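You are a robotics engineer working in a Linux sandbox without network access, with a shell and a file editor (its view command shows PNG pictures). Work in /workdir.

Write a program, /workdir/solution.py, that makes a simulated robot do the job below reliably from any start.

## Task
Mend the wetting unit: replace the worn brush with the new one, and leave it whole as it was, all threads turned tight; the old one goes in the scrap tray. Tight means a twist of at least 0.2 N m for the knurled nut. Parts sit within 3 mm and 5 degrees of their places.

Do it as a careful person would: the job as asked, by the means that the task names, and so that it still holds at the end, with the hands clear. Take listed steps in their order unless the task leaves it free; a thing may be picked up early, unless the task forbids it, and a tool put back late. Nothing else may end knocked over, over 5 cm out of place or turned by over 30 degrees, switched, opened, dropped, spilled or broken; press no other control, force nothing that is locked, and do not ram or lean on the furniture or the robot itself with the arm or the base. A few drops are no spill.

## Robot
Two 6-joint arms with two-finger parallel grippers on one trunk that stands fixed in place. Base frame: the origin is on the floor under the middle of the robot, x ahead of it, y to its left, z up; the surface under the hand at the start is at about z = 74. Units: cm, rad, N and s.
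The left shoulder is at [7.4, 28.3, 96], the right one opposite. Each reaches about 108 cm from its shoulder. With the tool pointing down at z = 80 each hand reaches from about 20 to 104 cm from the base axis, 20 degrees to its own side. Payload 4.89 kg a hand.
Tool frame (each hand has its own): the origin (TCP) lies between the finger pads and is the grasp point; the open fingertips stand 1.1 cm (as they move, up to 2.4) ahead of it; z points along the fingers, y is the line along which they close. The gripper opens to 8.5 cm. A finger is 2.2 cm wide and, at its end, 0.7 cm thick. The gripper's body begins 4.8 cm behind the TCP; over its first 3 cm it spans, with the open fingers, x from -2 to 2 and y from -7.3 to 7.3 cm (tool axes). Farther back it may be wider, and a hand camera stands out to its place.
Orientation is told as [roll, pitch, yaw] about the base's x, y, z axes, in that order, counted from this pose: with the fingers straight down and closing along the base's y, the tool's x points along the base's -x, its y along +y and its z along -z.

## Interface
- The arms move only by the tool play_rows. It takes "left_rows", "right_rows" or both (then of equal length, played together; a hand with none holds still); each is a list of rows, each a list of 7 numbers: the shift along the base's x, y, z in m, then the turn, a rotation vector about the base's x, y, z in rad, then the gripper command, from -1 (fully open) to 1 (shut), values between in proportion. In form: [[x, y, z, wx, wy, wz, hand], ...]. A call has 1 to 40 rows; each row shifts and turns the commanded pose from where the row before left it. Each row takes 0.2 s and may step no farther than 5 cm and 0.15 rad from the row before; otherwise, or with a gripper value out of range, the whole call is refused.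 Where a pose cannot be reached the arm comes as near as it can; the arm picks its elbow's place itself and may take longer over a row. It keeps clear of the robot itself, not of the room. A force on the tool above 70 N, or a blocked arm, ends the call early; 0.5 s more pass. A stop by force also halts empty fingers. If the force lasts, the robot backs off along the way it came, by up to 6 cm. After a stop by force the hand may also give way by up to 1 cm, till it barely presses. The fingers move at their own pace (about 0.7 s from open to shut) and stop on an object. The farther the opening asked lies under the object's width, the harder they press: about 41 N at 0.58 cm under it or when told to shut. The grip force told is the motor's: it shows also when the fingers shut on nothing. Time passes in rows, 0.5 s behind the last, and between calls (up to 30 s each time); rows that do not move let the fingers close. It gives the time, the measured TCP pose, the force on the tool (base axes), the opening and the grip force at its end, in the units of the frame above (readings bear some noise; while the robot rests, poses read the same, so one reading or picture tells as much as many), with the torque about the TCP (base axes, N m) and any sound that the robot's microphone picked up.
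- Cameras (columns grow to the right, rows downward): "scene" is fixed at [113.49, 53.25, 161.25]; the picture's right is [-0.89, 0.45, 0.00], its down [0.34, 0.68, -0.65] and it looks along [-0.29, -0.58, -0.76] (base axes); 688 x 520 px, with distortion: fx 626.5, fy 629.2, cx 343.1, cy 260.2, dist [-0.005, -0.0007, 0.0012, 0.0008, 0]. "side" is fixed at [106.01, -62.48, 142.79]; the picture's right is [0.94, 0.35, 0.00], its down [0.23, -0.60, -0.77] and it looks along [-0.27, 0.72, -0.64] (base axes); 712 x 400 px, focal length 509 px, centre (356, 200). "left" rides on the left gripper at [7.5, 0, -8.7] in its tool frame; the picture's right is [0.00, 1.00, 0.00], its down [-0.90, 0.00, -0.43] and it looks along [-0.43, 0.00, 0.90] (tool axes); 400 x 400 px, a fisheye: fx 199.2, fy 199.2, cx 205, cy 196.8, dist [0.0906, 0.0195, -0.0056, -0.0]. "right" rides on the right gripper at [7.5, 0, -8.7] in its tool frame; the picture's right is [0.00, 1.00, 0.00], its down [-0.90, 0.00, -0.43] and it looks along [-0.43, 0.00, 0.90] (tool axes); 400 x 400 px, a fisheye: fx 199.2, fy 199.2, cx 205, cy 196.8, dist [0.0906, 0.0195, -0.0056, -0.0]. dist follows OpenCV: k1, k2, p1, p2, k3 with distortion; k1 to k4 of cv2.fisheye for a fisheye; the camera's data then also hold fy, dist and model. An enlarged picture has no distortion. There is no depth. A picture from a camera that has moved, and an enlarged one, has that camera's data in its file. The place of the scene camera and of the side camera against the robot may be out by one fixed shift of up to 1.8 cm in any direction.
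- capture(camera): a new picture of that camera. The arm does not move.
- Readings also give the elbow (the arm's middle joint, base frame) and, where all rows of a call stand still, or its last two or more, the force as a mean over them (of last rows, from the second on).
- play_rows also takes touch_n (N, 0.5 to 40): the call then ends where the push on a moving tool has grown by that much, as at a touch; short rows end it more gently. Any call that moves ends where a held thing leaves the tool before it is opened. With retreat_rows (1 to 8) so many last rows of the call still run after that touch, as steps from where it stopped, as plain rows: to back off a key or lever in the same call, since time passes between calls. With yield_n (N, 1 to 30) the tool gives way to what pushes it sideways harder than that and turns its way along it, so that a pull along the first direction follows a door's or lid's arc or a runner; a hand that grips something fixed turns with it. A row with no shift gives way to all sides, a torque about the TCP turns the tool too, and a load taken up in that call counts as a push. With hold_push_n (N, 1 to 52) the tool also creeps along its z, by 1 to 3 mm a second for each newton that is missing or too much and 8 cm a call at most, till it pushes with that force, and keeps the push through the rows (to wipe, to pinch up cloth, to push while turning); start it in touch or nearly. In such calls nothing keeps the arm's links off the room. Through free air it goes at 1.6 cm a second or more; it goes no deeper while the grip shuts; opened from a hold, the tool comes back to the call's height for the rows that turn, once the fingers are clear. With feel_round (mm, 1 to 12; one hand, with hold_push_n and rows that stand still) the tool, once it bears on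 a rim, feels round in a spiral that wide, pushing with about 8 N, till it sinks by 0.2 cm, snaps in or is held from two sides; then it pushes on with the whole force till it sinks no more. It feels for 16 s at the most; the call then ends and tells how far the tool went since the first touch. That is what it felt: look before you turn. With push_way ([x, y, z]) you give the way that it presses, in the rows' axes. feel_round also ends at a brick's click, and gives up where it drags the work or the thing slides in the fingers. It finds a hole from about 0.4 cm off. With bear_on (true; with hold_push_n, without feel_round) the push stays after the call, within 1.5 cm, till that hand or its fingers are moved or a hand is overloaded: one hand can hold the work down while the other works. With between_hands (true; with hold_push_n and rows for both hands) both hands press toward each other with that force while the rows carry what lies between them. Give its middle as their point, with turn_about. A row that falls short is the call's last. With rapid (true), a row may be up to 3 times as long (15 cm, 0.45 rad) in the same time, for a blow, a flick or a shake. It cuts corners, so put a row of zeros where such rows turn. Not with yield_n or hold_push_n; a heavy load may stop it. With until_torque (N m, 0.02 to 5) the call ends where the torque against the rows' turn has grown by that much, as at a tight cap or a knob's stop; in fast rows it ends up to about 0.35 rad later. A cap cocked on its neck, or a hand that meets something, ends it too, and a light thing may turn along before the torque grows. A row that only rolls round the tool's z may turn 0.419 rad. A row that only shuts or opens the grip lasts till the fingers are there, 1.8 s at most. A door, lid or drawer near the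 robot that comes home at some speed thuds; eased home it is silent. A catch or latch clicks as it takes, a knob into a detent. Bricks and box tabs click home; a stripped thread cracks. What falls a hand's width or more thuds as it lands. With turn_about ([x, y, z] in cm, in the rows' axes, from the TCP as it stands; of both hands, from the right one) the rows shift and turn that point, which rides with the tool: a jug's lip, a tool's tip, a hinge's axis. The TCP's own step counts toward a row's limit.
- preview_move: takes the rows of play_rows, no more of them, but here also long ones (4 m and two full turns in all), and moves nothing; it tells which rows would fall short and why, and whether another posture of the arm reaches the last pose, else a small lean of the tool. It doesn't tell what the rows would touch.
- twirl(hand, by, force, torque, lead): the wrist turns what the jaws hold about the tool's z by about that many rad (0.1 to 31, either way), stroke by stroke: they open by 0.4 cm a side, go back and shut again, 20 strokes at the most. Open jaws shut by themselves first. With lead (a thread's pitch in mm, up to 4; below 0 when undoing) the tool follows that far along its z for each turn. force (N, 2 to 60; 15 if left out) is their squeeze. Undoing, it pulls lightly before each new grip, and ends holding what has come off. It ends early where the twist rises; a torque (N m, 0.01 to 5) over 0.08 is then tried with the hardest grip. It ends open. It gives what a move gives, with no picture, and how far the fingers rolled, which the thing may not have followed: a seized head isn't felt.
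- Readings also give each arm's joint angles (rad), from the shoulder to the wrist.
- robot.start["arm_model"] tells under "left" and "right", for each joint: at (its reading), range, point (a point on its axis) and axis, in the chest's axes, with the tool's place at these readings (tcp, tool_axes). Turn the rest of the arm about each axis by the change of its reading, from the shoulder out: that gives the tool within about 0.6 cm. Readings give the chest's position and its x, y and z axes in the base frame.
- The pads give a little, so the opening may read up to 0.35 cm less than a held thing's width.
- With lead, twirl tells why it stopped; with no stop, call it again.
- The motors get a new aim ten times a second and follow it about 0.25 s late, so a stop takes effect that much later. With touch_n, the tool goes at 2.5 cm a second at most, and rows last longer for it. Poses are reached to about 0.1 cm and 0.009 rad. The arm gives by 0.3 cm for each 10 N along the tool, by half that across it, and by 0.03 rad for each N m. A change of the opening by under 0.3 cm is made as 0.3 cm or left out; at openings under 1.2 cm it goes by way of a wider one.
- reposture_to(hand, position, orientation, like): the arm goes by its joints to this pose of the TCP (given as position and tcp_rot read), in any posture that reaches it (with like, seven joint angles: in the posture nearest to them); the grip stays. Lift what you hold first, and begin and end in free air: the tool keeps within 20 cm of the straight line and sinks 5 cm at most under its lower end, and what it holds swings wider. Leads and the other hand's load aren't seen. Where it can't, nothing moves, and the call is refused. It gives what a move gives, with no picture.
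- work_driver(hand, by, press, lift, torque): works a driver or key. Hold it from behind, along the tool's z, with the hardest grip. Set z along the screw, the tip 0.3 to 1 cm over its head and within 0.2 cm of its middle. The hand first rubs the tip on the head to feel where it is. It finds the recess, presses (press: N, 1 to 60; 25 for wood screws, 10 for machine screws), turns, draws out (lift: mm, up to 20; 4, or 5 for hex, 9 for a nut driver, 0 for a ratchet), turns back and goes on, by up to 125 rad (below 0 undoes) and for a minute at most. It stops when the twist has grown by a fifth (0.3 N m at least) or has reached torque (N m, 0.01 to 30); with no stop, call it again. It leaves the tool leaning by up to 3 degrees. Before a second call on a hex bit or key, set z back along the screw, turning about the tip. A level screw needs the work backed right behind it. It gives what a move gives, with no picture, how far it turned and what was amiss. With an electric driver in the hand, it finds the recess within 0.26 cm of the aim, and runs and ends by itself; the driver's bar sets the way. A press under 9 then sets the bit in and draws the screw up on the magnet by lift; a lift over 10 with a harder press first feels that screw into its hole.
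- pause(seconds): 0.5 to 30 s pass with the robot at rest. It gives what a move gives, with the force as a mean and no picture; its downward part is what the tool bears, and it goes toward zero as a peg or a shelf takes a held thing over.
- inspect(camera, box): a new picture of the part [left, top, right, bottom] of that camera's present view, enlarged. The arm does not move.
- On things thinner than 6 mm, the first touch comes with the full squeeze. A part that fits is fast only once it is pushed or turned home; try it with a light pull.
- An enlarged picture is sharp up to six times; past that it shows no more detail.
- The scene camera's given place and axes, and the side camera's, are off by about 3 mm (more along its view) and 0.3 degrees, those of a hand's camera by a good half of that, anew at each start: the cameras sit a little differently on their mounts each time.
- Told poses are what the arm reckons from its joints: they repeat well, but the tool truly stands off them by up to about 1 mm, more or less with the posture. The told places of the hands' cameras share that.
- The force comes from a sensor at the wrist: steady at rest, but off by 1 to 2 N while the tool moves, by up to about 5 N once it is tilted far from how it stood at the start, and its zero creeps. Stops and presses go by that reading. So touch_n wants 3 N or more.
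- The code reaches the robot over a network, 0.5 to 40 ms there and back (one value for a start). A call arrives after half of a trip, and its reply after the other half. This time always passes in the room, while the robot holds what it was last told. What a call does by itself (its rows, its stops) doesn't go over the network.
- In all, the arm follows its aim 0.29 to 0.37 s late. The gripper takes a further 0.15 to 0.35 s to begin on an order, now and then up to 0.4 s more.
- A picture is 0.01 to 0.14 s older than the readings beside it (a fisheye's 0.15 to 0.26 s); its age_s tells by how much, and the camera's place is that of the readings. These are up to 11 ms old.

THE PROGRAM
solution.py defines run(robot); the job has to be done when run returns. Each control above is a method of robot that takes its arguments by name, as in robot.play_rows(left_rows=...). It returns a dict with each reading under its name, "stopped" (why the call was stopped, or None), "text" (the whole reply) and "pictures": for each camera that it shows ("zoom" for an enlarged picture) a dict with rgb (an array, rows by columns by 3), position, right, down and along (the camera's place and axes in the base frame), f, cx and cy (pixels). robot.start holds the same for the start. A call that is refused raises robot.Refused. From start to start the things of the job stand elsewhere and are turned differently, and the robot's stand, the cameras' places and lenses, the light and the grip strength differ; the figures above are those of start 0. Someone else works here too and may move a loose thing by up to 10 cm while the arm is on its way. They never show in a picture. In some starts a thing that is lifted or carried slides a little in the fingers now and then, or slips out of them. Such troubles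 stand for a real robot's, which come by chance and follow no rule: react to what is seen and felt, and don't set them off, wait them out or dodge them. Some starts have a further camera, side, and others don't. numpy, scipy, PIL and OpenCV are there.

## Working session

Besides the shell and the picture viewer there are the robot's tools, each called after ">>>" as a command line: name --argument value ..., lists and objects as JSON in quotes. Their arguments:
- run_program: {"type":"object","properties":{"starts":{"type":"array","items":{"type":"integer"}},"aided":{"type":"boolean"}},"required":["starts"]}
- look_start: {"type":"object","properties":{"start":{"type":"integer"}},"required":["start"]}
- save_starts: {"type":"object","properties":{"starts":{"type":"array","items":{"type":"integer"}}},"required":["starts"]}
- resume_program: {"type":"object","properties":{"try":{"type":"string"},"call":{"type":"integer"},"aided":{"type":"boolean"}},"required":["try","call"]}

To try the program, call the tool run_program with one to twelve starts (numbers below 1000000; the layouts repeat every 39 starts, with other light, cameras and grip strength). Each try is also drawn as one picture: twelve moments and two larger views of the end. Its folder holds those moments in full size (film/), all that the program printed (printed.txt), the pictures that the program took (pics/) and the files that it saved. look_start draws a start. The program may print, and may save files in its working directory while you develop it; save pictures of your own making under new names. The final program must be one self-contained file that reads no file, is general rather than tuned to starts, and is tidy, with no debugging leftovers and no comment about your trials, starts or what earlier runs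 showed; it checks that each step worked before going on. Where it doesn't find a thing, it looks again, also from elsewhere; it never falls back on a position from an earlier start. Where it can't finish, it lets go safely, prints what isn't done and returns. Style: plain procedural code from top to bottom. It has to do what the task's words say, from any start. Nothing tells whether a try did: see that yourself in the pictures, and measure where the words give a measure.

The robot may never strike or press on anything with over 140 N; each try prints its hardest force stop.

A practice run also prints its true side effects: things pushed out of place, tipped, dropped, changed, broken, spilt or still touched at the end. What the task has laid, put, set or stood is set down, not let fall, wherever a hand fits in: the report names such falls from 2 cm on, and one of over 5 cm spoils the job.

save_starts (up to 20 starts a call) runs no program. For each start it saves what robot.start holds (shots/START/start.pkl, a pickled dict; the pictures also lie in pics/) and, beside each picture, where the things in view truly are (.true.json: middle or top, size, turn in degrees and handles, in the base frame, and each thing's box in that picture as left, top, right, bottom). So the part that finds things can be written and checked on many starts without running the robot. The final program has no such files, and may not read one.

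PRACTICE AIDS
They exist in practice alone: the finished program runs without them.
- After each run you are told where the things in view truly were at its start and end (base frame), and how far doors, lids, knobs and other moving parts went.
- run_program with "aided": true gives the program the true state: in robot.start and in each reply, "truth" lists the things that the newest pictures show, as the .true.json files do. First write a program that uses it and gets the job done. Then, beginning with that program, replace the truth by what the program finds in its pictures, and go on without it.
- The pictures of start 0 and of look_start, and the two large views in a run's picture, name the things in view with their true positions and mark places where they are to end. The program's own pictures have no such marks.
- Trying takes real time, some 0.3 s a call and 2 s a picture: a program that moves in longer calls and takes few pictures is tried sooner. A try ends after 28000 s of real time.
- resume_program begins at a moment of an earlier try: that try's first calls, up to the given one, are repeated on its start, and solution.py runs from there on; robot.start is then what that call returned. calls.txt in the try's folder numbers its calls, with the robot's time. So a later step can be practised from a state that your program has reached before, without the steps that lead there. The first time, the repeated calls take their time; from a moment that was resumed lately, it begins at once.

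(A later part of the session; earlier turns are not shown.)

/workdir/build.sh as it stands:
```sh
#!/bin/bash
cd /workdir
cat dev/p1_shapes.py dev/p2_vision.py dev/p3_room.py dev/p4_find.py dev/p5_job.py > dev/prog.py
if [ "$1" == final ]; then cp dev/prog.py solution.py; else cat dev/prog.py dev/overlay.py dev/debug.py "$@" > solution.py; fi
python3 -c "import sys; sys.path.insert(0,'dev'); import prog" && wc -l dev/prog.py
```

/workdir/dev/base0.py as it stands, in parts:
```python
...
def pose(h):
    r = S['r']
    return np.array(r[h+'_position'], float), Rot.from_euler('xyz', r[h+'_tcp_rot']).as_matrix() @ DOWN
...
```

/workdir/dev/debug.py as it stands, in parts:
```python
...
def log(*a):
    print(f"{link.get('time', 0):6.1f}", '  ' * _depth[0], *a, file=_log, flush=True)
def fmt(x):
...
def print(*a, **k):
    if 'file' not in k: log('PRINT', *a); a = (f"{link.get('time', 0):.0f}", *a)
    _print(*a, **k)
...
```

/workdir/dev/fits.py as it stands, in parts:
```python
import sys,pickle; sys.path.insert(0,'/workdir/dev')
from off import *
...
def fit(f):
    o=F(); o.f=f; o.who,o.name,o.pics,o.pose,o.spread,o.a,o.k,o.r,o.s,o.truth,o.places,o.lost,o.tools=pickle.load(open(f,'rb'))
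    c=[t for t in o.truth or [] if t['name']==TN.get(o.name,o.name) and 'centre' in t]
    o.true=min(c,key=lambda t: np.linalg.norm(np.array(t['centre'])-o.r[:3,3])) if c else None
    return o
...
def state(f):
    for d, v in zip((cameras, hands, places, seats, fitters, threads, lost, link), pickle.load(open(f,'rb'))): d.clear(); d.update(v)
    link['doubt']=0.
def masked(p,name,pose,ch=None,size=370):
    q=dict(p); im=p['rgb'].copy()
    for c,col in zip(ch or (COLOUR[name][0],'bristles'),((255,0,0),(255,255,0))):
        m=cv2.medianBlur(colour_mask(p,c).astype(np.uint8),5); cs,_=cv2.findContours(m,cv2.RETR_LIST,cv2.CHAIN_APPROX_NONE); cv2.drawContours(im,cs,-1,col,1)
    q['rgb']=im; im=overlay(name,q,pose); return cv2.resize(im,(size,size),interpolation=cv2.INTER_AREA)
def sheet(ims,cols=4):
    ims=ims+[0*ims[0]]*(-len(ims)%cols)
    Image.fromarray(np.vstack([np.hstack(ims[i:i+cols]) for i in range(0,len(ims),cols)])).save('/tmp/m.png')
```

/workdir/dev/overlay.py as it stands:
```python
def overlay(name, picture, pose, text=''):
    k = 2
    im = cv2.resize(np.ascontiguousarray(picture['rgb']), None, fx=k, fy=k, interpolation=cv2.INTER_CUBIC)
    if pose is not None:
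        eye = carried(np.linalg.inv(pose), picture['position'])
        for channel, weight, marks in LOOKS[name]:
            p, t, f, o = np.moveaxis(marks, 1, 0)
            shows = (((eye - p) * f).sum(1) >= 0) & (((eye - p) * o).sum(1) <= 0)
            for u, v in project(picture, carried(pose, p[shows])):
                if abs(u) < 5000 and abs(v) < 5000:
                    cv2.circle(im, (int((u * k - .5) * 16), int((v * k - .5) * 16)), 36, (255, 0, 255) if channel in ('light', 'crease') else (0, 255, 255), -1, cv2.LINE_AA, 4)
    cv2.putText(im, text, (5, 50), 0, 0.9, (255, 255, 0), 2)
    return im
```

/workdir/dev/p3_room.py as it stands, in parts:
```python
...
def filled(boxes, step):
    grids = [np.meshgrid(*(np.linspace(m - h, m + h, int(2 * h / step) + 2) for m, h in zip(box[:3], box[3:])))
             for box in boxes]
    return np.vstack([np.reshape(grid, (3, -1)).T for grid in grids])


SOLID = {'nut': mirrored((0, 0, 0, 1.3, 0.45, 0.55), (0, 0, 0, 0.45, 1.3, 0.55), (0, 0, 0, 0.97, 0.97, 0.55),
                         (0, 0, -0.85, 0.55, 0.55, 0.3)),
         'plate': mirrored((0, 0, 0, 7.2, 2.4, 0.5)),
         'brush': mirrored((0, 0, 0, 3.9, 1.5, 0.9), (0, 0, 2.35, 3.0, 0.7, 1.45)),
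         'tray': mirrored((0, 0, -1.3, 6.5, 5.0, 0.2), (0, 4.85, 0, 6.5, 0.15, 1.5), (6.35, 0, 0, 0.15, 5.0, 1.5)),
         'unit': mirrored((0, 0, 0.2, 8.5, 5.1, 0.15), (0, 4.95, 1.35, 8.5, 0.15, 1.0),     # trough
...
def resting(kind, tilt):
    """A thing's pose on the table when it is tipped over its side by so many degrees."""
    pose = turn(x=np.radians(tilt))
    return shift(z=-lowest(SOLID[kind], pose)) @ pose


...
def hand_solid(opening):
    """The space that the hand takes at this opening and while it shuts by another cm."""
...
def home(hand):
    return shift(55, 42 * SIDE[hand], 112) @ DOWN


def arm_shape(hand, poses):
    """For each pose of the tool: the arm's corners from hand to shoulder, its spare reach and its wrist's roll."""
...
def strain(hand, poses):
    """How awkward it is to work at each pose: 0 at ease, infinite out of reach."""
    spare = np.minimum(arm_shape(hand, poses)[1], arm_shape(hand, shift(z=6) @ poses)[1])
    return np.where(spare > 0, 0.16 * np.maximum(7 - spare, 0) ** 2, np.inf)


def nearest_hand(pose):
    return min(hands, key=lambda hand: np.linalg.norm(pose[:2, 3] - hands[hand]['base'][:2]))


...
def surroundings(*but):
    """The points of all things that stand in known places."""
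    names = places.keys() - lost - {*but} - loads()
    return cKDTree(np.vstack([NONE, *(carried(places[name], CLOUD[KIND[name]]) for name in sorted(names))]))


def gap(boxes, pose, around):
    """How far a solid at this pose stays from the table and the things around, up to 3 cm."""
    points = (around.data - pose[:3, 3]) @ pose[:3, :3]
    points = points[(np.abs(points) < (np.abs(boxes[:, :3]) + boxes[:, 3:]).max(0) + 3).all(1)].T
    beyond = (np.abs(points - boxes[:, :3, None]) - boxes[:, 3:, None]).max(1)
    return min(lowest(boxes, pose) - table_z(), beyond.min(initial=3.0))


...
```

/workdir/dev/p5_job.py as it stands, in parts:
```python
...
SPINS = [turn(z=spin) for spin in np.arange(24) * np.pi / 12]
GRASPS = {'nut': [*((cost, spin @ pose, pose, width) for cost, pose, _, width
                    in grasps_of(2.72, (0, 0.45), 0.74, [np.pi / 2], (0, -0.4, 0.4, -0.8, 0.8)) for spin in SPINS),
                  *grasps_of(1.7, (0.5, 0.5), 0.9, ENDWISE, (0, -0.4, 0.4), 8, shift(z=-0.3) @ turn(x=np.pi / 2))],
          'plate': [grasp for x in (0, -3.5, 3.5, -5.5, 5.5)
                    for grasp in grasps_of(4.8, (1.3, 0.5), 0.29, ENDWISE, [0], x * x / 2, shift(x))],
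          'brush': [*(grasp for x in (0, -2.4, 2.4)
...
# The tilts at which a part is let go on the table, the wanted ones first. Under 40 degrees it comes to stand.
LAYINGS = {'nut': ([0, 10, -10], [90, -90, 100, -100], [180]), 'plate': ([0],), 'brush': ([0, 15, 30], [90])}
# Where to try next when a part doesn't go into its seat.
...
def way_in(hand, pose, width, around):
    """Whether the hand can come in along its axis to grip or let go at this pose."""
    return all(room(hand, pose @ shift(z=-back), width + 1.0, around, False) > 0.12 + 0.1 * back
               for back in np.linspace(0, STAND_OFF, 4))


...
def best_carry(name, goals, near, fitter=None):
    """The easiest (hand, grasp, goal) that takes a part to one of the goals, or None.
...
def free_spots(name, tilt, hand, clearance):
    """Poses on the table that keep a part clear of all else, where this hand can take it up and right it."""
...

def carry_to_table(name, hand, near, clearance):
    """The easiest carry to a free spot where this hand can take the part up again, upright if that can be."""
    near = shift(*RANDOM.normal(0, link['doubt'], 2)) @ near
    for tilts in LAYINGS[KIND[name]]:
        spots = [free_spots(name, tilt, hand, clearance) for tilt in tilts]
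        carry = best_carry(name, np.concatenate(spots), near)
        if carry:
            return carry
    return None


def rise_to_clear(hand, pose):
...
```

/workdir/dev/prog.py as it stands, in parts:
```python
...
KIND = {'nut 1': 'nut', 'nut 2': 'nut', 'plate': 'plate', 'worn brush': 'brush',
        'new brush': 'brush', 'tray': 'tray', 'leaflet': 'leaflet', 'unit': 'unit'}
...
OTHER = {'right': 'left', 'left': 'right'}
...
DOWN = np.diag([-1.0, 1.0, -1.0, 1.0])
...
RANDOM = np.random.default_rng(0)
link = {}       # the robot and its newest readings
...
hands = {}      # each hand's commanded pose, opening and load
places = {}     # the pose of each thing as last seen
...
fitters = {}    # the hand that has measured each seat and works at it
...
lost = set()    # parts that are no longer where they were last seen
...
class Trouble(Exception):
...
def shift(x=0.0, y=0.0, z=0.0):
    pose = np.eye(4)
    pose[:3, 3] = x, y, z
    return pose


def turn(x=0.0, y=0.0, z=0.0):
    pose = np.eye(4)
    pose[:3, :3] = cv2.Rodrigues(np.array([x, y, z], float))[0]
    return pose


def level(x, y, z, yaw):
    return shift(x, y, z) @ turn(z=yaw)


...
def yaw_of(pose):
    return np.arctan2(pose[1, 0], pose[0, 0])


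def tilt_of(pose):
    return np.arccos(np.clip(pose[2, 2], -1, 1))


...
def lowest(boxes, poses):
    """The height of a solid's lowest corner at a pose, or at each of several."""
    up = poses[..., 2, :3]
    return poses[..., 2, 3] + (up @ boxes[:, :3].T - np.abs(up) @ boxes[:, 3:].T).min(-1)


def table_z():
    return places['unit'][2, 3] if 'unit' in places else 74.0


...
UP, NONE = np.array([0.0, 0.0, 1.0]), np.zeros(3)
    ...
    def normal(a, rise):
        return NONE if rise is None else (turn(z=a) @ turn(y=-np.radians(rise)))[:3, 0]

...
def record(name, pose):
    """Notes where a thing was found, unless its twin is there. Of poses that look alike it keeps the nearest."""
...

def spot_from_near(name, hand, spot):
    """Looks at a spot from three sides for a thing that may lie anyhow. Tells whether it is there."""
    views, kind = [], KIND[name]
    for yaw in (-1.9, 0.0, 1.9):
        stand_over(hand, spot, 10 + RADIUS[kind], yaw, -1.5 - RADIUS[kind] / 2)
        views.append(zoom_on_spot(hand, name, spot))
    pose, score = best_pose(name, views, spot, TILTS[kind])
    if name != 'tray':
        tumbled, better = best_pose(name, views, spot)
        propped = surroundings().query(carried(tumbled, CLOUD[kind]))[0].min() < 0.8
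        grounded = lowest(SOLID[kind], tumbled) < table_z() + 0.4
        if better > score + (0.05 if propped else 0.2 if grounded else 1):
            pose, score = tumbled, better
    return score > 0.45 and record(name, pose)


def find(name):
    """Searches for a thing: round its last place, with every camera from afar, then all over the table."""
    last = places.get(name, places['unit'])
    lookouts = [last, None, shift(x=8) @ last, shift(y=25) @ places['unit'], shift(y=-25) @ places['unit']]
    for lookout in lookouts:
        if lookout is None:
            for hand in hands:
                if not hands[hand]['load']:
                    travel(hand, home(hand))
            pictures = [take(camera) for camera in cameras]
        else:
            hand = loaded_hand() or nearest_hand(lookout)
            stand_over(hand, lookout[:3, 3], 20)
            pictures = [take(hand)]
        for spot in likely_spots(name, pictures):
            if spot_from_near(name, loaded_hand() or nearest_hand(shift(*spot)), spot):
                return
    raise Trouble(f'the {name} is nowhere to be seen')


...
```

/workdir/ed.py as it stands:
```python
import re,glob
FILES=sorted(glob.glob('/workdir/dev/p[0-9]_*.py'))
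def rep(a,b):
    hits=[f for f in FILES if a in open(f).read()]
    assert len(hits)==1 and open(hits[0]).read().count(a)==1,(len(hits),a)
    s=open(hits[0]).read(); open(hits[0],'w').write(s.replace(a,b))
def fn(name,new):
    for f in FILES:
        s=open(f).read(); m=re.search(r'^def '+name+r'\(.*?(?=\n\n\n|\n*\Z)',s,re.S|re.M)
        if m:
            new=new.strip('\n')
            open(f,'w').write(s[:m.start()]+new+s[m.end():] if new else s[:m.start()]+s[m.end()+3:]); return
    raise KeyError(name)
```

```bash
cd /workdir; python3 sm.py runs/019_start* | grep -v -E 'no hand|drag @|mended|Not done' | sed -E 's/fit#[0-9]+ //; s/(\.[0-9])[0-9]( |>)/\1\2/g' | cut -c1-125 | awk '!s[substr($0,5,28)]++'
```

```text
== runs/019_start1
137 DROP nut 1 <87.5 -17.2 83.4 y90.1 t0.2>
154 nut 1 0.2 <82.7 -18.9 80.8 y-65.3 t107.6> TRUE [78.2, -15.6, 74.8] y-93.0 t180 lev 0.0 t46
180 nut 1 0.8 <78.2 -15.7 74.5 y12.7 t179.2> TRUE [78.2, -15.6, 74.8] y-93.0 t180 lev 0.8 t180
314 PRINT Trouble: the plate slipped from the fingers
334 plate 0.8 <89.0 -15.0 77.4 y-90.1 t0.3> TRUE [89.0, -15.0, 77.5] y90.0 t0 lev 0.2 t0
363 pick @158 left worn brush (7.1 <2.0 0.0 1.7 y180.0 t130.0> 3.00)
384 DROP worn brush <89.0 -15.2 80.4 y91.0 t0.1>
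406 worn brush 0.7 <87.3 -15.2 76.7 y-110.3 t1.0> TRUE [87.3, -15.3, 78.2] y70.0 t0 lev 0.3 t180
406 pick @178 right worn brush (21.3 <-2.4 0.0 2.8 y180.0 t180.0> 3.00)
440 pick @190 left worn brush (5.2 <1.5 0.0 1.8 y180.0 t140.0> 3.00)
461 DROP worn brush <84.2 6.9 78.8 y68.8 t3.5>
481 worn brush 0.7 <86.0 7.0 75.0 y-118.9 t4.1> TRUE [86.0, 7.1, 76.3] y61.0 t0 lev 0.6 t0
481 pick @209 left worn brush (5.2 <-1.5 0.0 1.8 y180.0 t140.0> 3.00)
529 worn brush 0.5 <103.9 2.4 75.5 y140.4 t1.3> TRUE [104.0, 2.5, 76.7] y-40.0 t0 lev 0.4 t0
565 ROUND [ 0.1 0.0 -0.7 ] 3.7 [-0.3, 
585 DROP plate <85.2 -39.8 81.0 y66.7 t0.2>
602 plate 0.8 <85.2 -39.0 74.4 y68.1 t0.3> TRUE [85.2, -39.0, 74.5] y68.0 t0 lev 0.8 t0
602 pick @263 right plate (10.9 <3.5 0.0 1.8 y180.0 t180.0> 4.80)
633 pick @276 right nut 1 (13.6 <0.3 0.6 -2.1 y60.0 t10.0> 2.72)
690 nut 1 0.8 <79.1 -49.8 74.5 y-8.4 t177.4> TRUE [79.2, -49.8, 74.8] y-99.0 t180 lev 0.8 t180
690 pick @295 right nut 1 (13.1 <0.3 0.6 -2.1 y-120.0 t40.0> 2.72)
742 nut 1 0.7 <78.8 -50.1 75.3 y119.4 t85.8> TRUE [78.5, -50.3, 75.4] y-60.0 t90 lev 0.7 t90
742 pick @314 right nut 1 (6.0 <0.0 1.3 1.1 y90.0 t130.0> 2.72)
790 nut 1 0.8 <88.8 -37.7 75.0 y117.9 t0.8> TRUE [88.9, -37.7, 74.8] y14.0 t0 lev 0.8 t0
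824 ROUND [ 0.1 0.2 -0.8 ] 4.8 [0.5, -
841 DROP nut 2 <82.7 -3.5 81.4 y150.1 t0.2>
860 nut 2 0.8 <86.7 -2.7 74.4 y-21.7 t179.6> TRUE [86.7, -2.7, 74.8] y-22.0 t180 lev 0.8 t180
901 nut 2 0.8 <86.7 -2.7 74.5 y-91.3 t179.7> TRUE [86.7, -2.7, 74.8] y-22.0 t180 lev 0.8 t180
942 nut 2 0.8 <86.7 -2.7 74.5 y0.1 t178.6> TRUE [86.7, -2.7, 74.8] y-22.0 t180 lev 0.8 t180
1026 nut 2 0.8 <86.7 -2.7 74.5 y-0.3 t178.6> TRUE [86.7, -2.7, 74.8] y-22.0 t180 lev 0.8 t180
== runs/019_start12
136 DROP nut 1 <68.9 -17.5 81.9 y90.1 t0.1>
154 nut 1 0.8 <66.5 -32.6 75.0 y-147.5 t0.5> TRUE [66.6, -32.6, 74.8] y32.0 t0 lev 0.8 t0
267 DROP nut 2 <68.9 -0.4 81.7 y89.9 t0.1>
290 nut 2 0.8 <68.9 6.9 74.5 y135.5 t178.8> TRUE [68.9, 7.0, 74.8] y80.0 t180 lev 0.8 t180
336 DROP worn brush <67.2 -2.3 82.6 y89.3 t0.2>
362 worn brush 0.6 <65.5 4.1 75.6 y-40.2 t105.4> TRUE [66.5, 5.1, 75.3] y140.0 t105 lev 0.6 t105
362 pick @154 left worn brush (13.8 <-0.0 0.6 -0.5 y-90.0 t80.0> 7.80)
385 PRINT Trouble: the tray has been moved
409 worn brush 0.6 <63.3 15.3 76.1 y57.2 t105.6> TRUE [64.6, 14.7, 75.7] y57.0 t105 lev 0.5 t105
409 pick @178 right new brush (8.6 <-2.4 0.0 2.3 y180.0 t180.0> 3.00)
431 DROP new brush <70.3 -9.1 82.9 y91.6 t0.3>
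448 new brush 0.7 <69.1 -11.3 77.0 y-152.3 t103.6> TRUE [68.5, -10.1, 76.8] y28.0 t101 lev 0.3 t105
471 new brush 0.7 <69.1 -11.3 76.9 y-152.2 t103.2> TRUE [68.5, -10.1, 76.8] y28.0 t101 lev 0.3 t105
== runs/019_start19
133 DROP nut 1 <84.0 -18.1 81.8 y89.8 t0.1>
150 nut 1 0.8 <83.8 -22.5 74.6 y-83.0 t178.7> TRUE [83.8, -22.5, 74.8] y89.0 t180 lev 0.8 t180
265 DROP nut 2 <81.5 5.3 81.9 y90.0 t0.2>
285 nut 2 0.8 <80.5 7.2 75.2 y70.4 t1.2> TRUE [80.6, 7.2, 74.8] y-91.0 t0 lev 0.8 t0
357 pick @154 right new brush (10.4 <-2.8 0.0 2.4 y180.0 t170.0> 3.00)
389 ROUND [-0.0 -0.1 -0.6 ] 4.5 [0.0, 
389 DROP new brush <84.1 -4.8 76.8 y89.4 t0.7>
408 new brush 0.6 <84.0 -5.0 76.3 y89.2 t1.4> TRUE [84.0, -4.9, 77.5] y-90.0 t0 lev 0.3 t0
435 ROUND [-0.2 -0.1 -0.75] 4.9 [-0.5, 
452 DROP plate <88.9 -17.8 82.0 y90.3 t0.2>
469 plate 0.8 <89.1 -17.3 76.2 y104.2 t12.8> TRUE [89.1, -17.3, 76.1] y104.0 t13 lev 0.3 t0
499 pick @222 right nut 1 (13.1 <-0.7 0.0 -2.1 y180.0 t40.0> 2.72)
544 nut 1 0.7 <81.4 -22.3 75.4 y-0.3 t90.2> TRUE [81.4, -22.0, 75.4] y0.0 t90 lev 0.7 t90
544 pick @241 right nut 1 (6.0 <0.0 1.3 1.1 y-90.0 t130.0> 2.72)
590 nut 1 0.8 <81.6 -22.3 75.2 y-5.1 t1.9> TRUE [81.5, -22.2, 74.8] y-81.0 t0 lev 0.8 t0
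623 ROUND [ 0.1 0.1 -0.73] 3.8 [-0.9, 
656 ROUND [ 0.1 -0.1 -0.81] 3.9 [-0.4,
== runs/019_start6
257 PRINT Trouble: the nut 2 slipped from the fingers
274 nut 2 0.8 <94.7 -5.0 75.2 y7.0 t1.0> TRUE [94.7, -5.1, 74.8] y0.0 t0 lev 0.8 t0
322 DROP worn brush <78.2 -0.6 82.8 y89.8 t0.0>
344 worn brush 0.5 <76.8 6.3 76.2 y72.4 t105.9> TRUE [78.2, 6.0, 75.7] y73.0 t105 lev 0.4 t90
366 PRINT Trouble: the new brush slipped from the fingers
383 new brush 0.7 <74.6 -25.0 75.0 y-88.3 t1.4> TRUE [74.7, -25.1, 76.3] y92.0 t0 lev 0.7 t0
426 DROP plate <82.0 -11.7 82.2 y89.7 t0.2>
444 plate 0.8 <89.0 -11.0 74.5 y73.0 t0.1> TRUE [89.1, -11.1, 74.5] y73.0 t180 lev 0.8 t0
502 ROUND [-0.0 0.0 -0.69] 3.6 [0.1, 0
506 pick @223 right nut 2 (7.6 <-0.3 0.5 1.5 y120.0 t170.0> 2.72)
531 ROUND [ 0.0 -0.0 -0.66] 3.0 [-0.5,
```

```bash
cd /workdir && grep -m1 'drag @' runs/019_start1/log.txt; grep -m1 'drag @' runs/019_start12/log.txt; grep -h 'locate worn' runs/019_*/log.txt | awk '{print $6}' | tr '\n' ' '; cat > dev/why.py <<'E'
import sys,collections; sys.path.insert(0,'/workdir/dev')
from fits import *
def why(f,name):
    state(f); lost.discard(name); around=surroundings(name); print(fmt(places[name]))
    C=collections.Counter(); best=[]
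    for hand in hands:
        for c,g,_,w in GRASPS[KIND[name]]:
            s=places[name]@g
            if s[2,2]>-.6 or lowest(hand_solid(w+1),s)<table_z()+.12: continue
            if not np.isfinite(strain(hand,s[None])[0]): C[hand,'reach']+=1; continue
            gs=min(gap(hand_solid(w+1),s@shift(z=-b),around)-.12-.1*b for b in (0,1.5,3,4.5))
            if gs<0: C[hand,'hand']+=1; best.append((round(gs,2),round(c),w,round(180-np.degrees(tilt_of(s))),[round(gap(b[None],s,around),1) for b in hand_solid(w+1)])); continue
            C[hand,'ok' if way_in(hand,s,w,around) else 'arm']+=1
    print(dict(C)); print(str(sorted(best)[-3:]).replace('np.float64',''))
    print([(t,len(free_spots(name,t,fitters[name],4.5))) for ts in LAYINGS[KIND[name]] for t in ts])
why(sys.argv[1],sys.argv[2])
E
f(){ n=$(grep -m1 'drag @' runs/$1/log.txt | grep -o '@[0-9]*' | tr -d @); python3 dev/why.py runs/$1/state0$n.pkl "$2"; }; f 019_start1 "nut 2"; f 019_start12 "new brush"
```

```text
 860.4      drag @365 nut 2
 448.5      drag @197 new brush
0.75 0.81 0.83 0.92 0.83 0.78 0.71 0.54 0.49 0.83 0.77 0.62 <86.76 -2.73 74.48 y90.1 t180.0>
{('right', 'hand'): 258, ('right', 'arm'): 300, ('right', 'reach'): 378, ('left', 'reach'): 646, ('left', 'hand'): 127, ('left', 'ok'): 159, ('left', 'arm'): 4}
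[((-0.01), 19, 2.72, 20, [(0.6), (0.2), (0.1), (3.0), (2.8), (0.2), (0.6), (3.0), (1.5)]), ((-0.01), 19, 2.72, 20, [(3.0), (0.6), (0.2), (3.0), (2.8), (0.1), (0.2), (0.6), (3.0)]), ((-0.0), 18, 2.72, 40, [(0.1), (0.6), (0.2), (0.5), (0.6), (0.2), (0.6), (0.8), (3.0)])]
[(0, 1044), (10, 1016), (-10, 1016), (90, 42), (-90, 42), (100, 42), (-100, 42), (180, 40)]
<69.19 -11.35 77.01 y27.7 t103.6>
{('right', 'hand'): 427, ('right', 'ok'): 62, ('right', 'reach'): 52, ('left', 'reach'): 153, ('left', 'hand'): 316, ('left', 'ok'): 72}
[((-0.0), 20, 7.8, 9, [(2.1), (1.4), (1.3), (3.0), (3.0), (0.1), (0.4), (3.0), (3.0)]), ((-0.0), 20, 7.8, 9, [(3.0), (0.4), (0.1), (3.0), (3.0), (1.3), (1.4), (2.1), (3.0)]), ((-0.0), 20, 7.8, 9, [(3.0), (0.4), (0.1), (3.0), (3.0), (1.3), (1.4), (2.1), (3.0)])]
[(0, 1992), (15, 1954), (30, 1915), (90, 692)]
```

```bash
cd /workdir && cat > /tmp/e.py <<'E'
import sys; sys.path.insert(0,'/workdir')
from ed import *
fn('room','''def arm_room(hand, pose, around):
    """How far the arm stays from everything else, and from the end of its reach, with the tool at this pose."""
    (corners,), (reach,), _ = arm_shape(hand, pose[None])
    links = np.linspace(corners[:-1], corners[1:], 14)
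    spare = np.minimum(around.query(links, distance_upper_bound=9)[0], links[..., 2] - table_z() - 2.5)
    spare = np.minimum(spare, np.linalg.norm(links - home(OTHER[hand])[:3, 3] - 10 * UP, axis=2) - 11)
    return min(2 * reach + 2, (spare - [4.2, 4.5, 4.5, 4.8, 5.5, 5.0]).min())


def room(hand, pose, opening, around, loaded=True):
    """How far arm, hand and load stay from everything else with the tool at this pose."""
    gaps = [arm_room(hand, pose, around), gap(hand_solid(opening), pose, around)]
    if loaded and hands[hand]['load']:
        gaps.append(gap(SOLID[KIND[hands[hand]['load']]], pose @ hands[hand]['hold'], around))
    return min(gaps)
''')
fn('free_spots','''def free_spots(name, tilts, hand, clearance):
    """Poses on the table at these tilts that keep a part clear of all else, within this hand's easy reach."""
    around, kind = surroundings(name), KIND[name]
    x, y, z = places['unit'][:3, 3]
    spots = np.array([shift(x + dx, y + dy, z) for dx in np.arange(-20, 21, 2.5) for dy in np.arange(-40, 41, 2.5)])
    tools = spots @ shift(z=2.3) @ DOWN
    spots = spots[(strain(hand, tools) < 6) & [arm_room(hand, pose, around) > 0.2 for pose in tools]]
    spots = np.concatenate([spots @ spin @ resting(kind, tilt)
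                            for spin in SPINS[::2] for tilt in {*tilts, *np.negative(tilts)}])
    outline = spots[:, :2, :3] @ filled(SOLID[kind], 2.5).T + spots[:, :2, 3:]
    distances = cKDTree(around.data[:, :2]).query(outline.transpose(0, 2, 1), distance_upper_bound=clearance)[0]
    return spots[np.isinf(distances.min(1))]


def with_elbow_room(name, spots, hand):
    """Those of the poses at which this hand can lean to both sides, as it must to right a part."""
    around = surroundings(name)
    leans = [shift(z=0.8) @ turn(x=0.8 * way) @ level(0, 0, 3, -way * np.pi / 2) @ DOWN for way in (-1, 1)]
    return spots[[all(room(hand, level(*spot[:3, 3], yaw_of(spot)) @ lean, 3.0, around, False) > 0.5 for lean in leans)
                  for spot in spots]]
''')
fn('carry_to_table','''def carry_to_table(name, hand, near, clearance):
    """The easiest carry to a free spot where this hand can take the part up again, upright if that can be."""
    near = shift(*RANDOM.normal(0, link['doubt'], 2)) @ near
    layings = LAYINGS[KIND[name]]
    for i, tilts in enumerate(layings + layings[1:]):
        spots = free_spots(name, tilts, hand, clearance)
        carry = best_carry(name, with_elbow_room(name, spots, hand) if 0 < i < len(layings) else spots, near)
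        if carry:
            return carry
    return None
''')
rep("'nut': ([0, 10, -10], [90, -90, 100, -100], [180])","'nut': ([0, 10], [90, 100], [180])")
rep("'brush': ([0, 15, 30], [90])","'brush': ([0, 15, 30], [90, 105])")
E
python3 /tmp/e.py; ./build.sh dev/x3.py; cat > /tmp/a.py <<'E'
import sys,time,re; sys.path.insert(0,'/workdir/dev')
from fits import *
for f,name in (('019_start1/state0365','nut 2'),('019_start12/state0197','new brush')):
    state(f'/workdir/runs/{f}.pkl'); lost.clear(); t=time.time()
    c=carry_to_table(name,fitters[name],places[name],4.5); print(c and (c[0],c[1][0],c[1][3],fmt(c[2])),time.time()-t)
ims=[]
for run,t in (('019_start1','529'),('019_start6','344')):
    n=[int(re.search(r'fit#(\d+)',l).group(1)) for l in open(f'/workdir/runs/{run}/log.txt') if l.strip().startswith(t) and 'tumbled' in l][0]
    o=fit(f'/workdir/runs/{run}/fit{n:03d}.pkl')
    ims+=[masked(p,o.name,o.r) for p in o.pics]
sheet(ims,3)
E
python3 /tmp/a.py
```

```text
1471 dev/prog.py
None 10.08516812324524
('right', np.float64(19.877568191315376), 7.8, '<83.99 -9.98 75.45 y0.0 t30.0>') 1.4283435344696045
```

View /tmp/m.png

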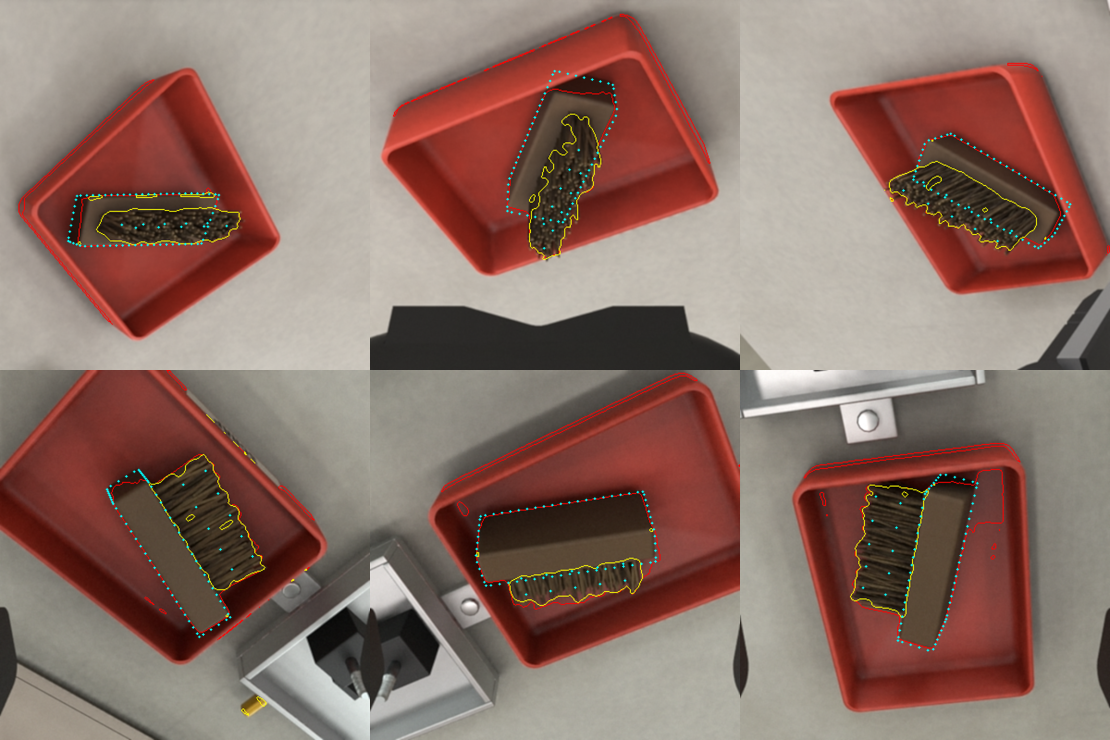

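```bash
cd /workdir && cat > /tmp/a.py <<'E'
import sys,time,re; sys.path.insert(0,'/workdir/dev')
from fits import *
state(f'/workdir/runs/019_start1/state0365.pkl'); lost.clear(); around=surroundings('nut 2'); T=cKDTree(around.data[:,:2]); print(fmt(places['leaflet']))
for y in (15,10,5,0,-5,-30,-35):
    print(y,' | '.join(f"{arm_room('right',shift(x,y,76.3)@DOWN,around):4.1f} {min(strain('right',(shift(x,y,76.3)@DOWN)[None])[0],9):.0f} {arm_room('left',shift(x,y,76.3)@DOWN,around):4.0f} c{T.query([x,y])[0]:.0f}" for x in (74,76.5,79,81.5,84,86.5)))
E
python3 /tmp/a.py
```

```text
<66.81 -20.78 73.93 y100.7 t0.0>
15 -1.8 3   15 c12 | -2.8 6   15 c12 | -4.3 9   15 c13 | -3.9 9   15 c14 | -7.5 9   15 c16 | -11.6 9   15 c14
10 -0.8 0   15 c7 | -1.1 2   15 c8 | -1.9 4   15 c9 | -3.6 9   15 c11 | -4.4 9   15 c13 | -6.0 9   13 c12
5 -0.6 0   15 c2 | -0.4 0   15 c4 | -0.6 1   15 c6 | -1.2 3   15 c8 | -2.9 7   13 c10 | -4.5 9    9 c10
0 -1.0 0    2 c0 | -0.3 0    4 c2 | -0.0 0   15 c5 | -0.2 1   13 c7 | -0.9 3    9 c6 | -2.5 7    4 c5
-5 -1.5 0    1 c1 | -0.8 0    3 c2 | -0.1 0   12 c4 |  0.3 0    8 c3 |  0.1 1    4 c2 | -0.7 3   -1 c1
-30 -4.4 0  -12 c0 | -4.5 0  -16 c1 | -3.6 0  -20 c1 | -2.3 0  -23 c2 | -1.1 0  -27 c4 | -0.6 0  -31 c5
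-35 -4.2 0  -20 c1 | -4.2 0  -23 c1 | -2.7 0  -27 c0 | -0.6 0  -30 c1 | -0.1 0  -34 c3 |  0.3 0  -37 c6
```

```bash
cd /workdir && cat > /tmp/e.py <<'E'
import sys; sys.path.insert(0,'/workdir')
from ed import *
rep("(spare - [4.2, 4.5, 4.5, 4.8, 5.5, 5.0]).min())","(spare - [4.2, 4.5, 5.5, 4.2, 5.5, 5.0]).min() + min(link['doubt'] / 8, 1))")
rep("table_z() - 2.5)","table_z() - 2.0)")
rep("        spots = free_spots(name, tilts, hand, clearance)","        spots = free_spots(name, tilts, hand, max(clearance - link['doubt'] / 4, 2.0))")
rep("def spot_from_near(name, hand, spot):","def spot_from_near(name, hand, spot, least):")
rep("return score > 0.45 and record(name, pose)","return score > least and record(name, pose)")
rep("    for lookout in lookouts:","    for lookout, least in zip(lookouts, (0.45, 0.42, 0.38, 0.35, 0.35)):")
rep("nearest_hand(shift(*spot)), spot):","nearest_hand(shift(*spot)), spot, least):")
E
python3 /tmp/e.py; ./build.sh dev/x3.py; cat > /tmp/a.py <<'E'
import sys,time,re; sys.path.insert(0,'/workdir/dev')
from fits import *
for f,name in (('019_start1/state0365','nut 2'),):
    state(f'/workdir/runs/{f}.pkl'); lost.clear(); t=time.time()
    for d in (0,4,8):
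        link['doubt']=d
        c=carry_to_table(name,fitters[name],places[name],4.5); print(c and (c[0],c[1][0],c[1][3],fmt(c[2])),time.time()-t)
E
python3 /tmp/a.py; python3 dev/t_plan.py "[(s,0) for s in range(20)]"
```

```text
1471 dev/prog.py
('left', np.float64(13.128890353194851), 2.72, '<81.52 -0.01 75.31 y0.0 t100.0>') 7.502894878387451
('right', np.float64(10.087360043659185), 2.72, '<74.02 -52.51 74.48 y-90.0 t180.0>') 13.199718236923218
('right', np.float64(8.17845142439737), 2.72, '<79.02 -50.01 74.48 y120.0 t180.0>') 21.20021939277649
0,0 ok n8 cpu4 new b:rw3.0t10r0c3
1,0 ok n8 cpu8 worn :lw3.0t50r0c7
11,0 ok n9 cpu4 
12,0 ok n8 cpu4 new b:rw3.0t0r0c9
13,0 ok n8 cpu5 worn :lw3.0t10r0c3
14,0 ok n9 cpu5 new b:lw7.8t20r0c15 new b:rw3.0t10r0c3
18,0 ok n8 cpu4 worn :rw3.0t10r0c3
19,0 ok n8 cpu7 worn :lw3.0t10r0c3 new b:rw3.0t10r0c10
20
```

```bash
cd /workdir && ls && cat build.sh && wc -l dev/p*.py && cat dev/p1_shapes.py
```

```text
build.sh
dev
ed.py
lay.py
lg.py
mont.py
pics
runs
shots
sm.py
solution.py
start0
#!/bin/bash
cd /workdir
cat dev/p1_shapes.py dev/p2_vision.py dev/p3_room.py dev/p4_find.py dev/p5_job.py > dev/prog.py
if [ "$1" == final ]; then cp dev/prog.py solution.py; else cat dev/prog.py dev/overlay.py dev/debug.py "$@" > solution.py; fi
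python3 -c "import sys; sys.path.insert(0,'dev'); import prog" && wc -l dev/prog.py
   205 dev/p1_shapes.py
   230 dev/p2_vision.py
   244 dev/p3_room.py
   267 dev/p4_find.py
   525 dev/p5_job.py
  1471 dev/prog.py
  2942 total
"""Mend the wetting unit: nuts off, plate off, change the brush, plate on, nuts tight.

Lengths are in cm. A pose is a 4 x 4 matrix. A part's x runs along its length and its z is
up when it stands as it should; its origin is the middle of the body that gets gripped.
"""
import contextlib
import itertools

import cv2
import numpy as np
from scipy.spatial import cKDTree
from scipy.spatial.transform import Rotation

# ---------------------------------------------------------------------------- sizes

STUD = 5.8                     # from the unit's middle to each stud
STUD_TOP = 5.4                 # heights are above the table
PLATE_TOP = 4.0
SEAT_FLOOR = 1.2
TRAY_FLOOR = 0.4
PITCH = 0.1
THREAD = 0.62                  # how far a nut travels from loose to tight
TWIST = 0.36                   # N m that the nuts are turned to
TWIST_ENOUGH = 0.26

KIND = {'nut 1': 'nut', 'nut 2': 'nut', 'plate': 'plate', 'worn brush': 'brush',
        'new brush': 'brush', 'tray': 'tray', 'leaflet': 'leaflet', 'unit': 'unit'}
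NUTS = ('nut 1', 'nut 2')
END = {'nut 1': -1, 'nut 2': 1}
FOOT = {'nut': 1.15, 'plate': 0.5, 'brush': 0.9, 'tray': 1.5}
RADIUS = {'nut': 1.7, 'plate': 7.6, 'brush': 4.6, 'tray': 8.2}
# The tilts in degrees at which each thing can lie on the table.
TILTS = {'nut': (0, 46, 90, 180), 'plate': (0,), 'brush': (0, 90, 105, 180), 'tray': (0,)}
SLACK = {'nut': 0.02, 'plate': 0.03, 'brush': 0.03, 'tray': 0.08}
# Each thing's colour, and the least area of it that counts as a sighting.
COLOUR = {'nut 1': ('gold', 1.0), 'nut 2': ('gold', 1.0), 'plate': ('pale', 16.0), 'tray': ('red', 15.0),
          'worn brush': ('brown', 8.0), 'new brush': ('green', 3.0)}

SIDE = {'right': -1, 'left': 1}
OTHER = {'right': 'left', 'left': 'right'}
WIDE = 8.5                     # the gripper's full opening
STRETCH = 81.0                 # the most that upper arm and forearm span
WRIST = 24.2                   # from the wrist's middle to the TCP
MOST_LEAN = 0.92               # how far the tool may lean from straight down
STAND_OFF = 4.5                # how far behind a grip the hand stops to look
DOWN = np.diag([-1.0, 1.0, -1.0, 1.0])
BINS = 16
RANDOM = np.random.default_rng(0)

link = {}       # the robot and its newest readings
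cameras = {}    # each camera's lens, white and measured offset
hands = {}      # each hand's commanded pose, opening and load
places = {}     # the pose of each thing as last seen
seats = {}      # where each part sits in the whole unit
fitters = {}    # the hand that has measured each seat and works at it
threads = {}    # for each nut on its thread, whether it is tight
lost = set()    # parts that are no longer where they were last seen
fallen = set()  # parts that slipped and have not been set down properly since


class Trouble(Exception):
    """A step didn't work as it should."""


# ---------------------------------------------------------------------------- poses

def shift(x=0.0, y=0.0, z=0.0):
    pose = np.eye(4)
    pose[:3, 3] = x, y, z
    return pose


def turn(x=0.0, y=0.0, z=0.0):
    pose = np.eye(4)
    pose[:3, :3] = cv2.Rodrigues(np.array([x, y, z], float))[0]
    return pose


def level(x, y, z, yaw):
    return shift(x, y, z) @ turn(z=yaw)


def carried(pose, points):
    return np.asarray(points, float) @ pose[:3, :3].T + pose[:3, 3]


def yaw_of(pose):
    return np.arctan2(pose[1, 0], pose[0, 0])


def tilt_of(pose):
    return np.arccos(np.clip(pose[2, 2], -1, 1))


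def apart(a, b):
    return np.linalg.norm(a[:3, 3] - b[:3, 3])


def turn_between(a, b):
    return Rotation.from_matrix(b[:3, :3] @ a[:3, :3].T).as_rotvec()


def wrapped(angle, period=2 * np.pi):
    return (angle + period / 2) % period - period / 2


def lowest(boxes, poses):
    """The height of a solid's lowest corner at a pose, or at each of several."""
    up = poses[..., 2, :3]
    return poses[..., 2, 3] + (up @ boxes[:, :3].T - np.abs(up) @ boxes[:, 3:].T).min(-1)


def table_z():
    return places['unit'][2, 3] if 'unit' in places else 74.0


# ---------------------------------------------------------------------------- how things look
# A mark is a point, a tangent with the face on its left, that face's normal, and the normal
# of the face next to it. It shows when the first face looks at the camera and the other doesn't.

UP, NONE = np.array([0.0, 0.0, 1.0]), np.zeros(3)


def line_marks(corners, face, other=NONE, step=0.35):
    marks = []
    for a, b in zip(np.array(corners[:-1], float), np.array(corners[1:], float)):
        count = max(1, round(np.linalg.norm(b - a) / step))
        marks += [[a + (b - a) * (i + 0.5) / count, b - a, face, other] for i in range(count)]
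    return marks


def ring_marks(radius, z, count, x=0.0, way=1, face=90, other=None):
    """A round edge. The normals of its faces are given by how many degrees they rise."""
    def normal(a, rise):
        return NONE if rise is None else (turn(z=a) @ turn(y=-np.radians(rise)))[:3, 0]

    return [[(x, 0, z) + radius * normal(a, 0), way * normal(a + np.pi / 2, 0), normal(a, face), normal(a, other)]
            for a in (np.arange(count) + 0.25) * 2 * np.pi / count]


def cut_rectangle(x, y, cut):
    return [(x, cut - y), (x, y - cut), (x - cut, y), (cut - x, y), (-x, y - cut), (-x, cut - y),
            (cut - x, -y), (x - cut, -y)]


def prism_marks(outline, low, high, step):
    """The silhouette of an upright prism with a counter-clockwise outline."""
    outline = np.array(outline, float)
    edges = np.roll(outline, -1, 0) - outline
    normals = np.column_stack([edges[:, 1], -edges[:, 0], 0 * edges[:, 0]])
    marks = []
    for i, (a, b) in enumerate(zip(outline, outline + edges)):
        for ends, face, other in (([(*a, high), (*b, high)], UP, normals[i]),
                                  ([(*a, low), (*b, low)], normals[i], -UP),
                                  ([(*a, high), (*a, low)], normals[i], normals[i - 1])):
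            marks += line_marks(ends, face, other, step) + line_marks(ends[::-1], other, face, step)
    return marks


def nut_looks(x=0.0):
    knurl = [(x + 1.36 * np.cos(a), 1.36 * np.sin(a)) for a in np.arange(16) * np.pi / 8]
    collar = ring_marks(0.73, -1.12, 24, x, 1, -45, -90) + ring_marks(0.73, -1.12, 24, x, -1, -90, -45)
    rings = [(1.2, 0.55, 48, 90), (0.412, 0.55, 24, 90), (1.2, 0.55, 36, 55, 90), (1.2, -0.55, 36, -65, -90),
             (1.2, -0.55, 36, -90), (0.705, -1.13, 24, -90), (0.412, -1.13, 12, -90)]
    return [('gold', 0.4, prism_marks(knurl, -0.5, 0.45, 0.5) + collar),
            ('crease', 0.6, [mark for ring in rings for mark in ring_marks(*ring[:3], x, 1, *ring[3:])])]


def plate_looks():
    rim = [(*corner, 0.5) for corner in cut_rectangle(7.2, 2.4, 0.4)]
    slot = [(3.38 * x, 0.97 * y, 0.5) for x, y in ((1, 1), (1, -1), (-1, -1), (-1, 1), (1, 1))]
    holes = ring_marks(0.38, 0.5, 12, x=STUD, way=-1) + ring_marks(0.38, 0.5, 12, x=-STUD, way=-1)
    return [('light', 0.5, line_marks(rim + rim[:1], UP, step=0.6)),
            ('light', 0.3, line_marks(slot, UP, step=0.5)), ('light', 0.2, holes)]


def brush_looks(colour):
    tufts = [[(x, 0, z), UP, NONE, NONE] for x in np.linspace(-2.5, 2.5, 5) for z in (2.2, 3.4)]
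    return [(colour, 0.8, prism_marks(cut_rectangle(3.86, 1.46, 0.05), -0.86, 0.86, 0.4)),
            ('bristles', 0.2, tufts)]


def fingertip_looks():
    """The outline of the open fingers' pads, in the tool's frame."""
    edges = np.array([[(1.1, 4.93, 0.0), (1.1, 4.93, 0.7)], [(1.1, 4.9, 0.88), (1.1, 4.4, 0.88)],
                      [(0.6, 4.27, 1.22), (-0.6, 4.27, 1.22)], [(-1.09, 4.27, 0.6), (-1.09, 4.27, -1.5)]])
    both = [*edges[:, ::-1], *edges * [1, -1, 1]]
    return [('light', 1.0, [mark for edge in both for mark in line_marks(edge, NONE, step=0.08)])]


LOOKS = {'nut 1': nut_looks(), 'nut 2': nut_looks(), 'plate': plate_looks(),
         'both nuts': [(a[0], a[1], a[2] + b[2]) for a, b in zip(nut_looks(-STUD), nut_looks(STUD))],
         'new brush': brush_looks('green'), 'worn brush': brush_looks('brown'),
         'tray': [('red', 1.0, prism_marks(cut_rectangle(6.47, 4.97, 0.5), -1.1, 1.45, 1.0))],
         'fingertips': fingertip_looks()}
LOOKS = {name: [(channel, weight, np.array(marks, np.float32)) for channel, weight, marks in looks]
         for name, looks in LOOKS.items()}

# The leaflet's sheet leans back; its frame has x to the reader's right and y up the page.
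SHEET = shift(0, -1.7, 13.4) @ turn(x=np.radians(59))
SHEET_HALF = (21.0, 14.85)
# Its dark print: middle, half size and darkness of each patch.
PRINT = [(-10.1, 13.0, 9.6, 1.1, 0.45), (-13.4, 5.0, 5.5, 3.0, 0.7), (-0.2, 2.5, 6.0, 3.1, 0.35),
         (-0.2, 4.5, 2.5, 2.0, 0.35), (13.1, 3.7, 5.8, 3.6, 0.3), (-13.1, -10.4, 5.6, 2.8, 0.18),
         (0.0, -7.8, 5.6, 3.2, 0.55), (13.6, -9.2, 5.4, 3.3, 0.42), (12.9, -2.0, 6.2, 0.9, 0.3)]
```

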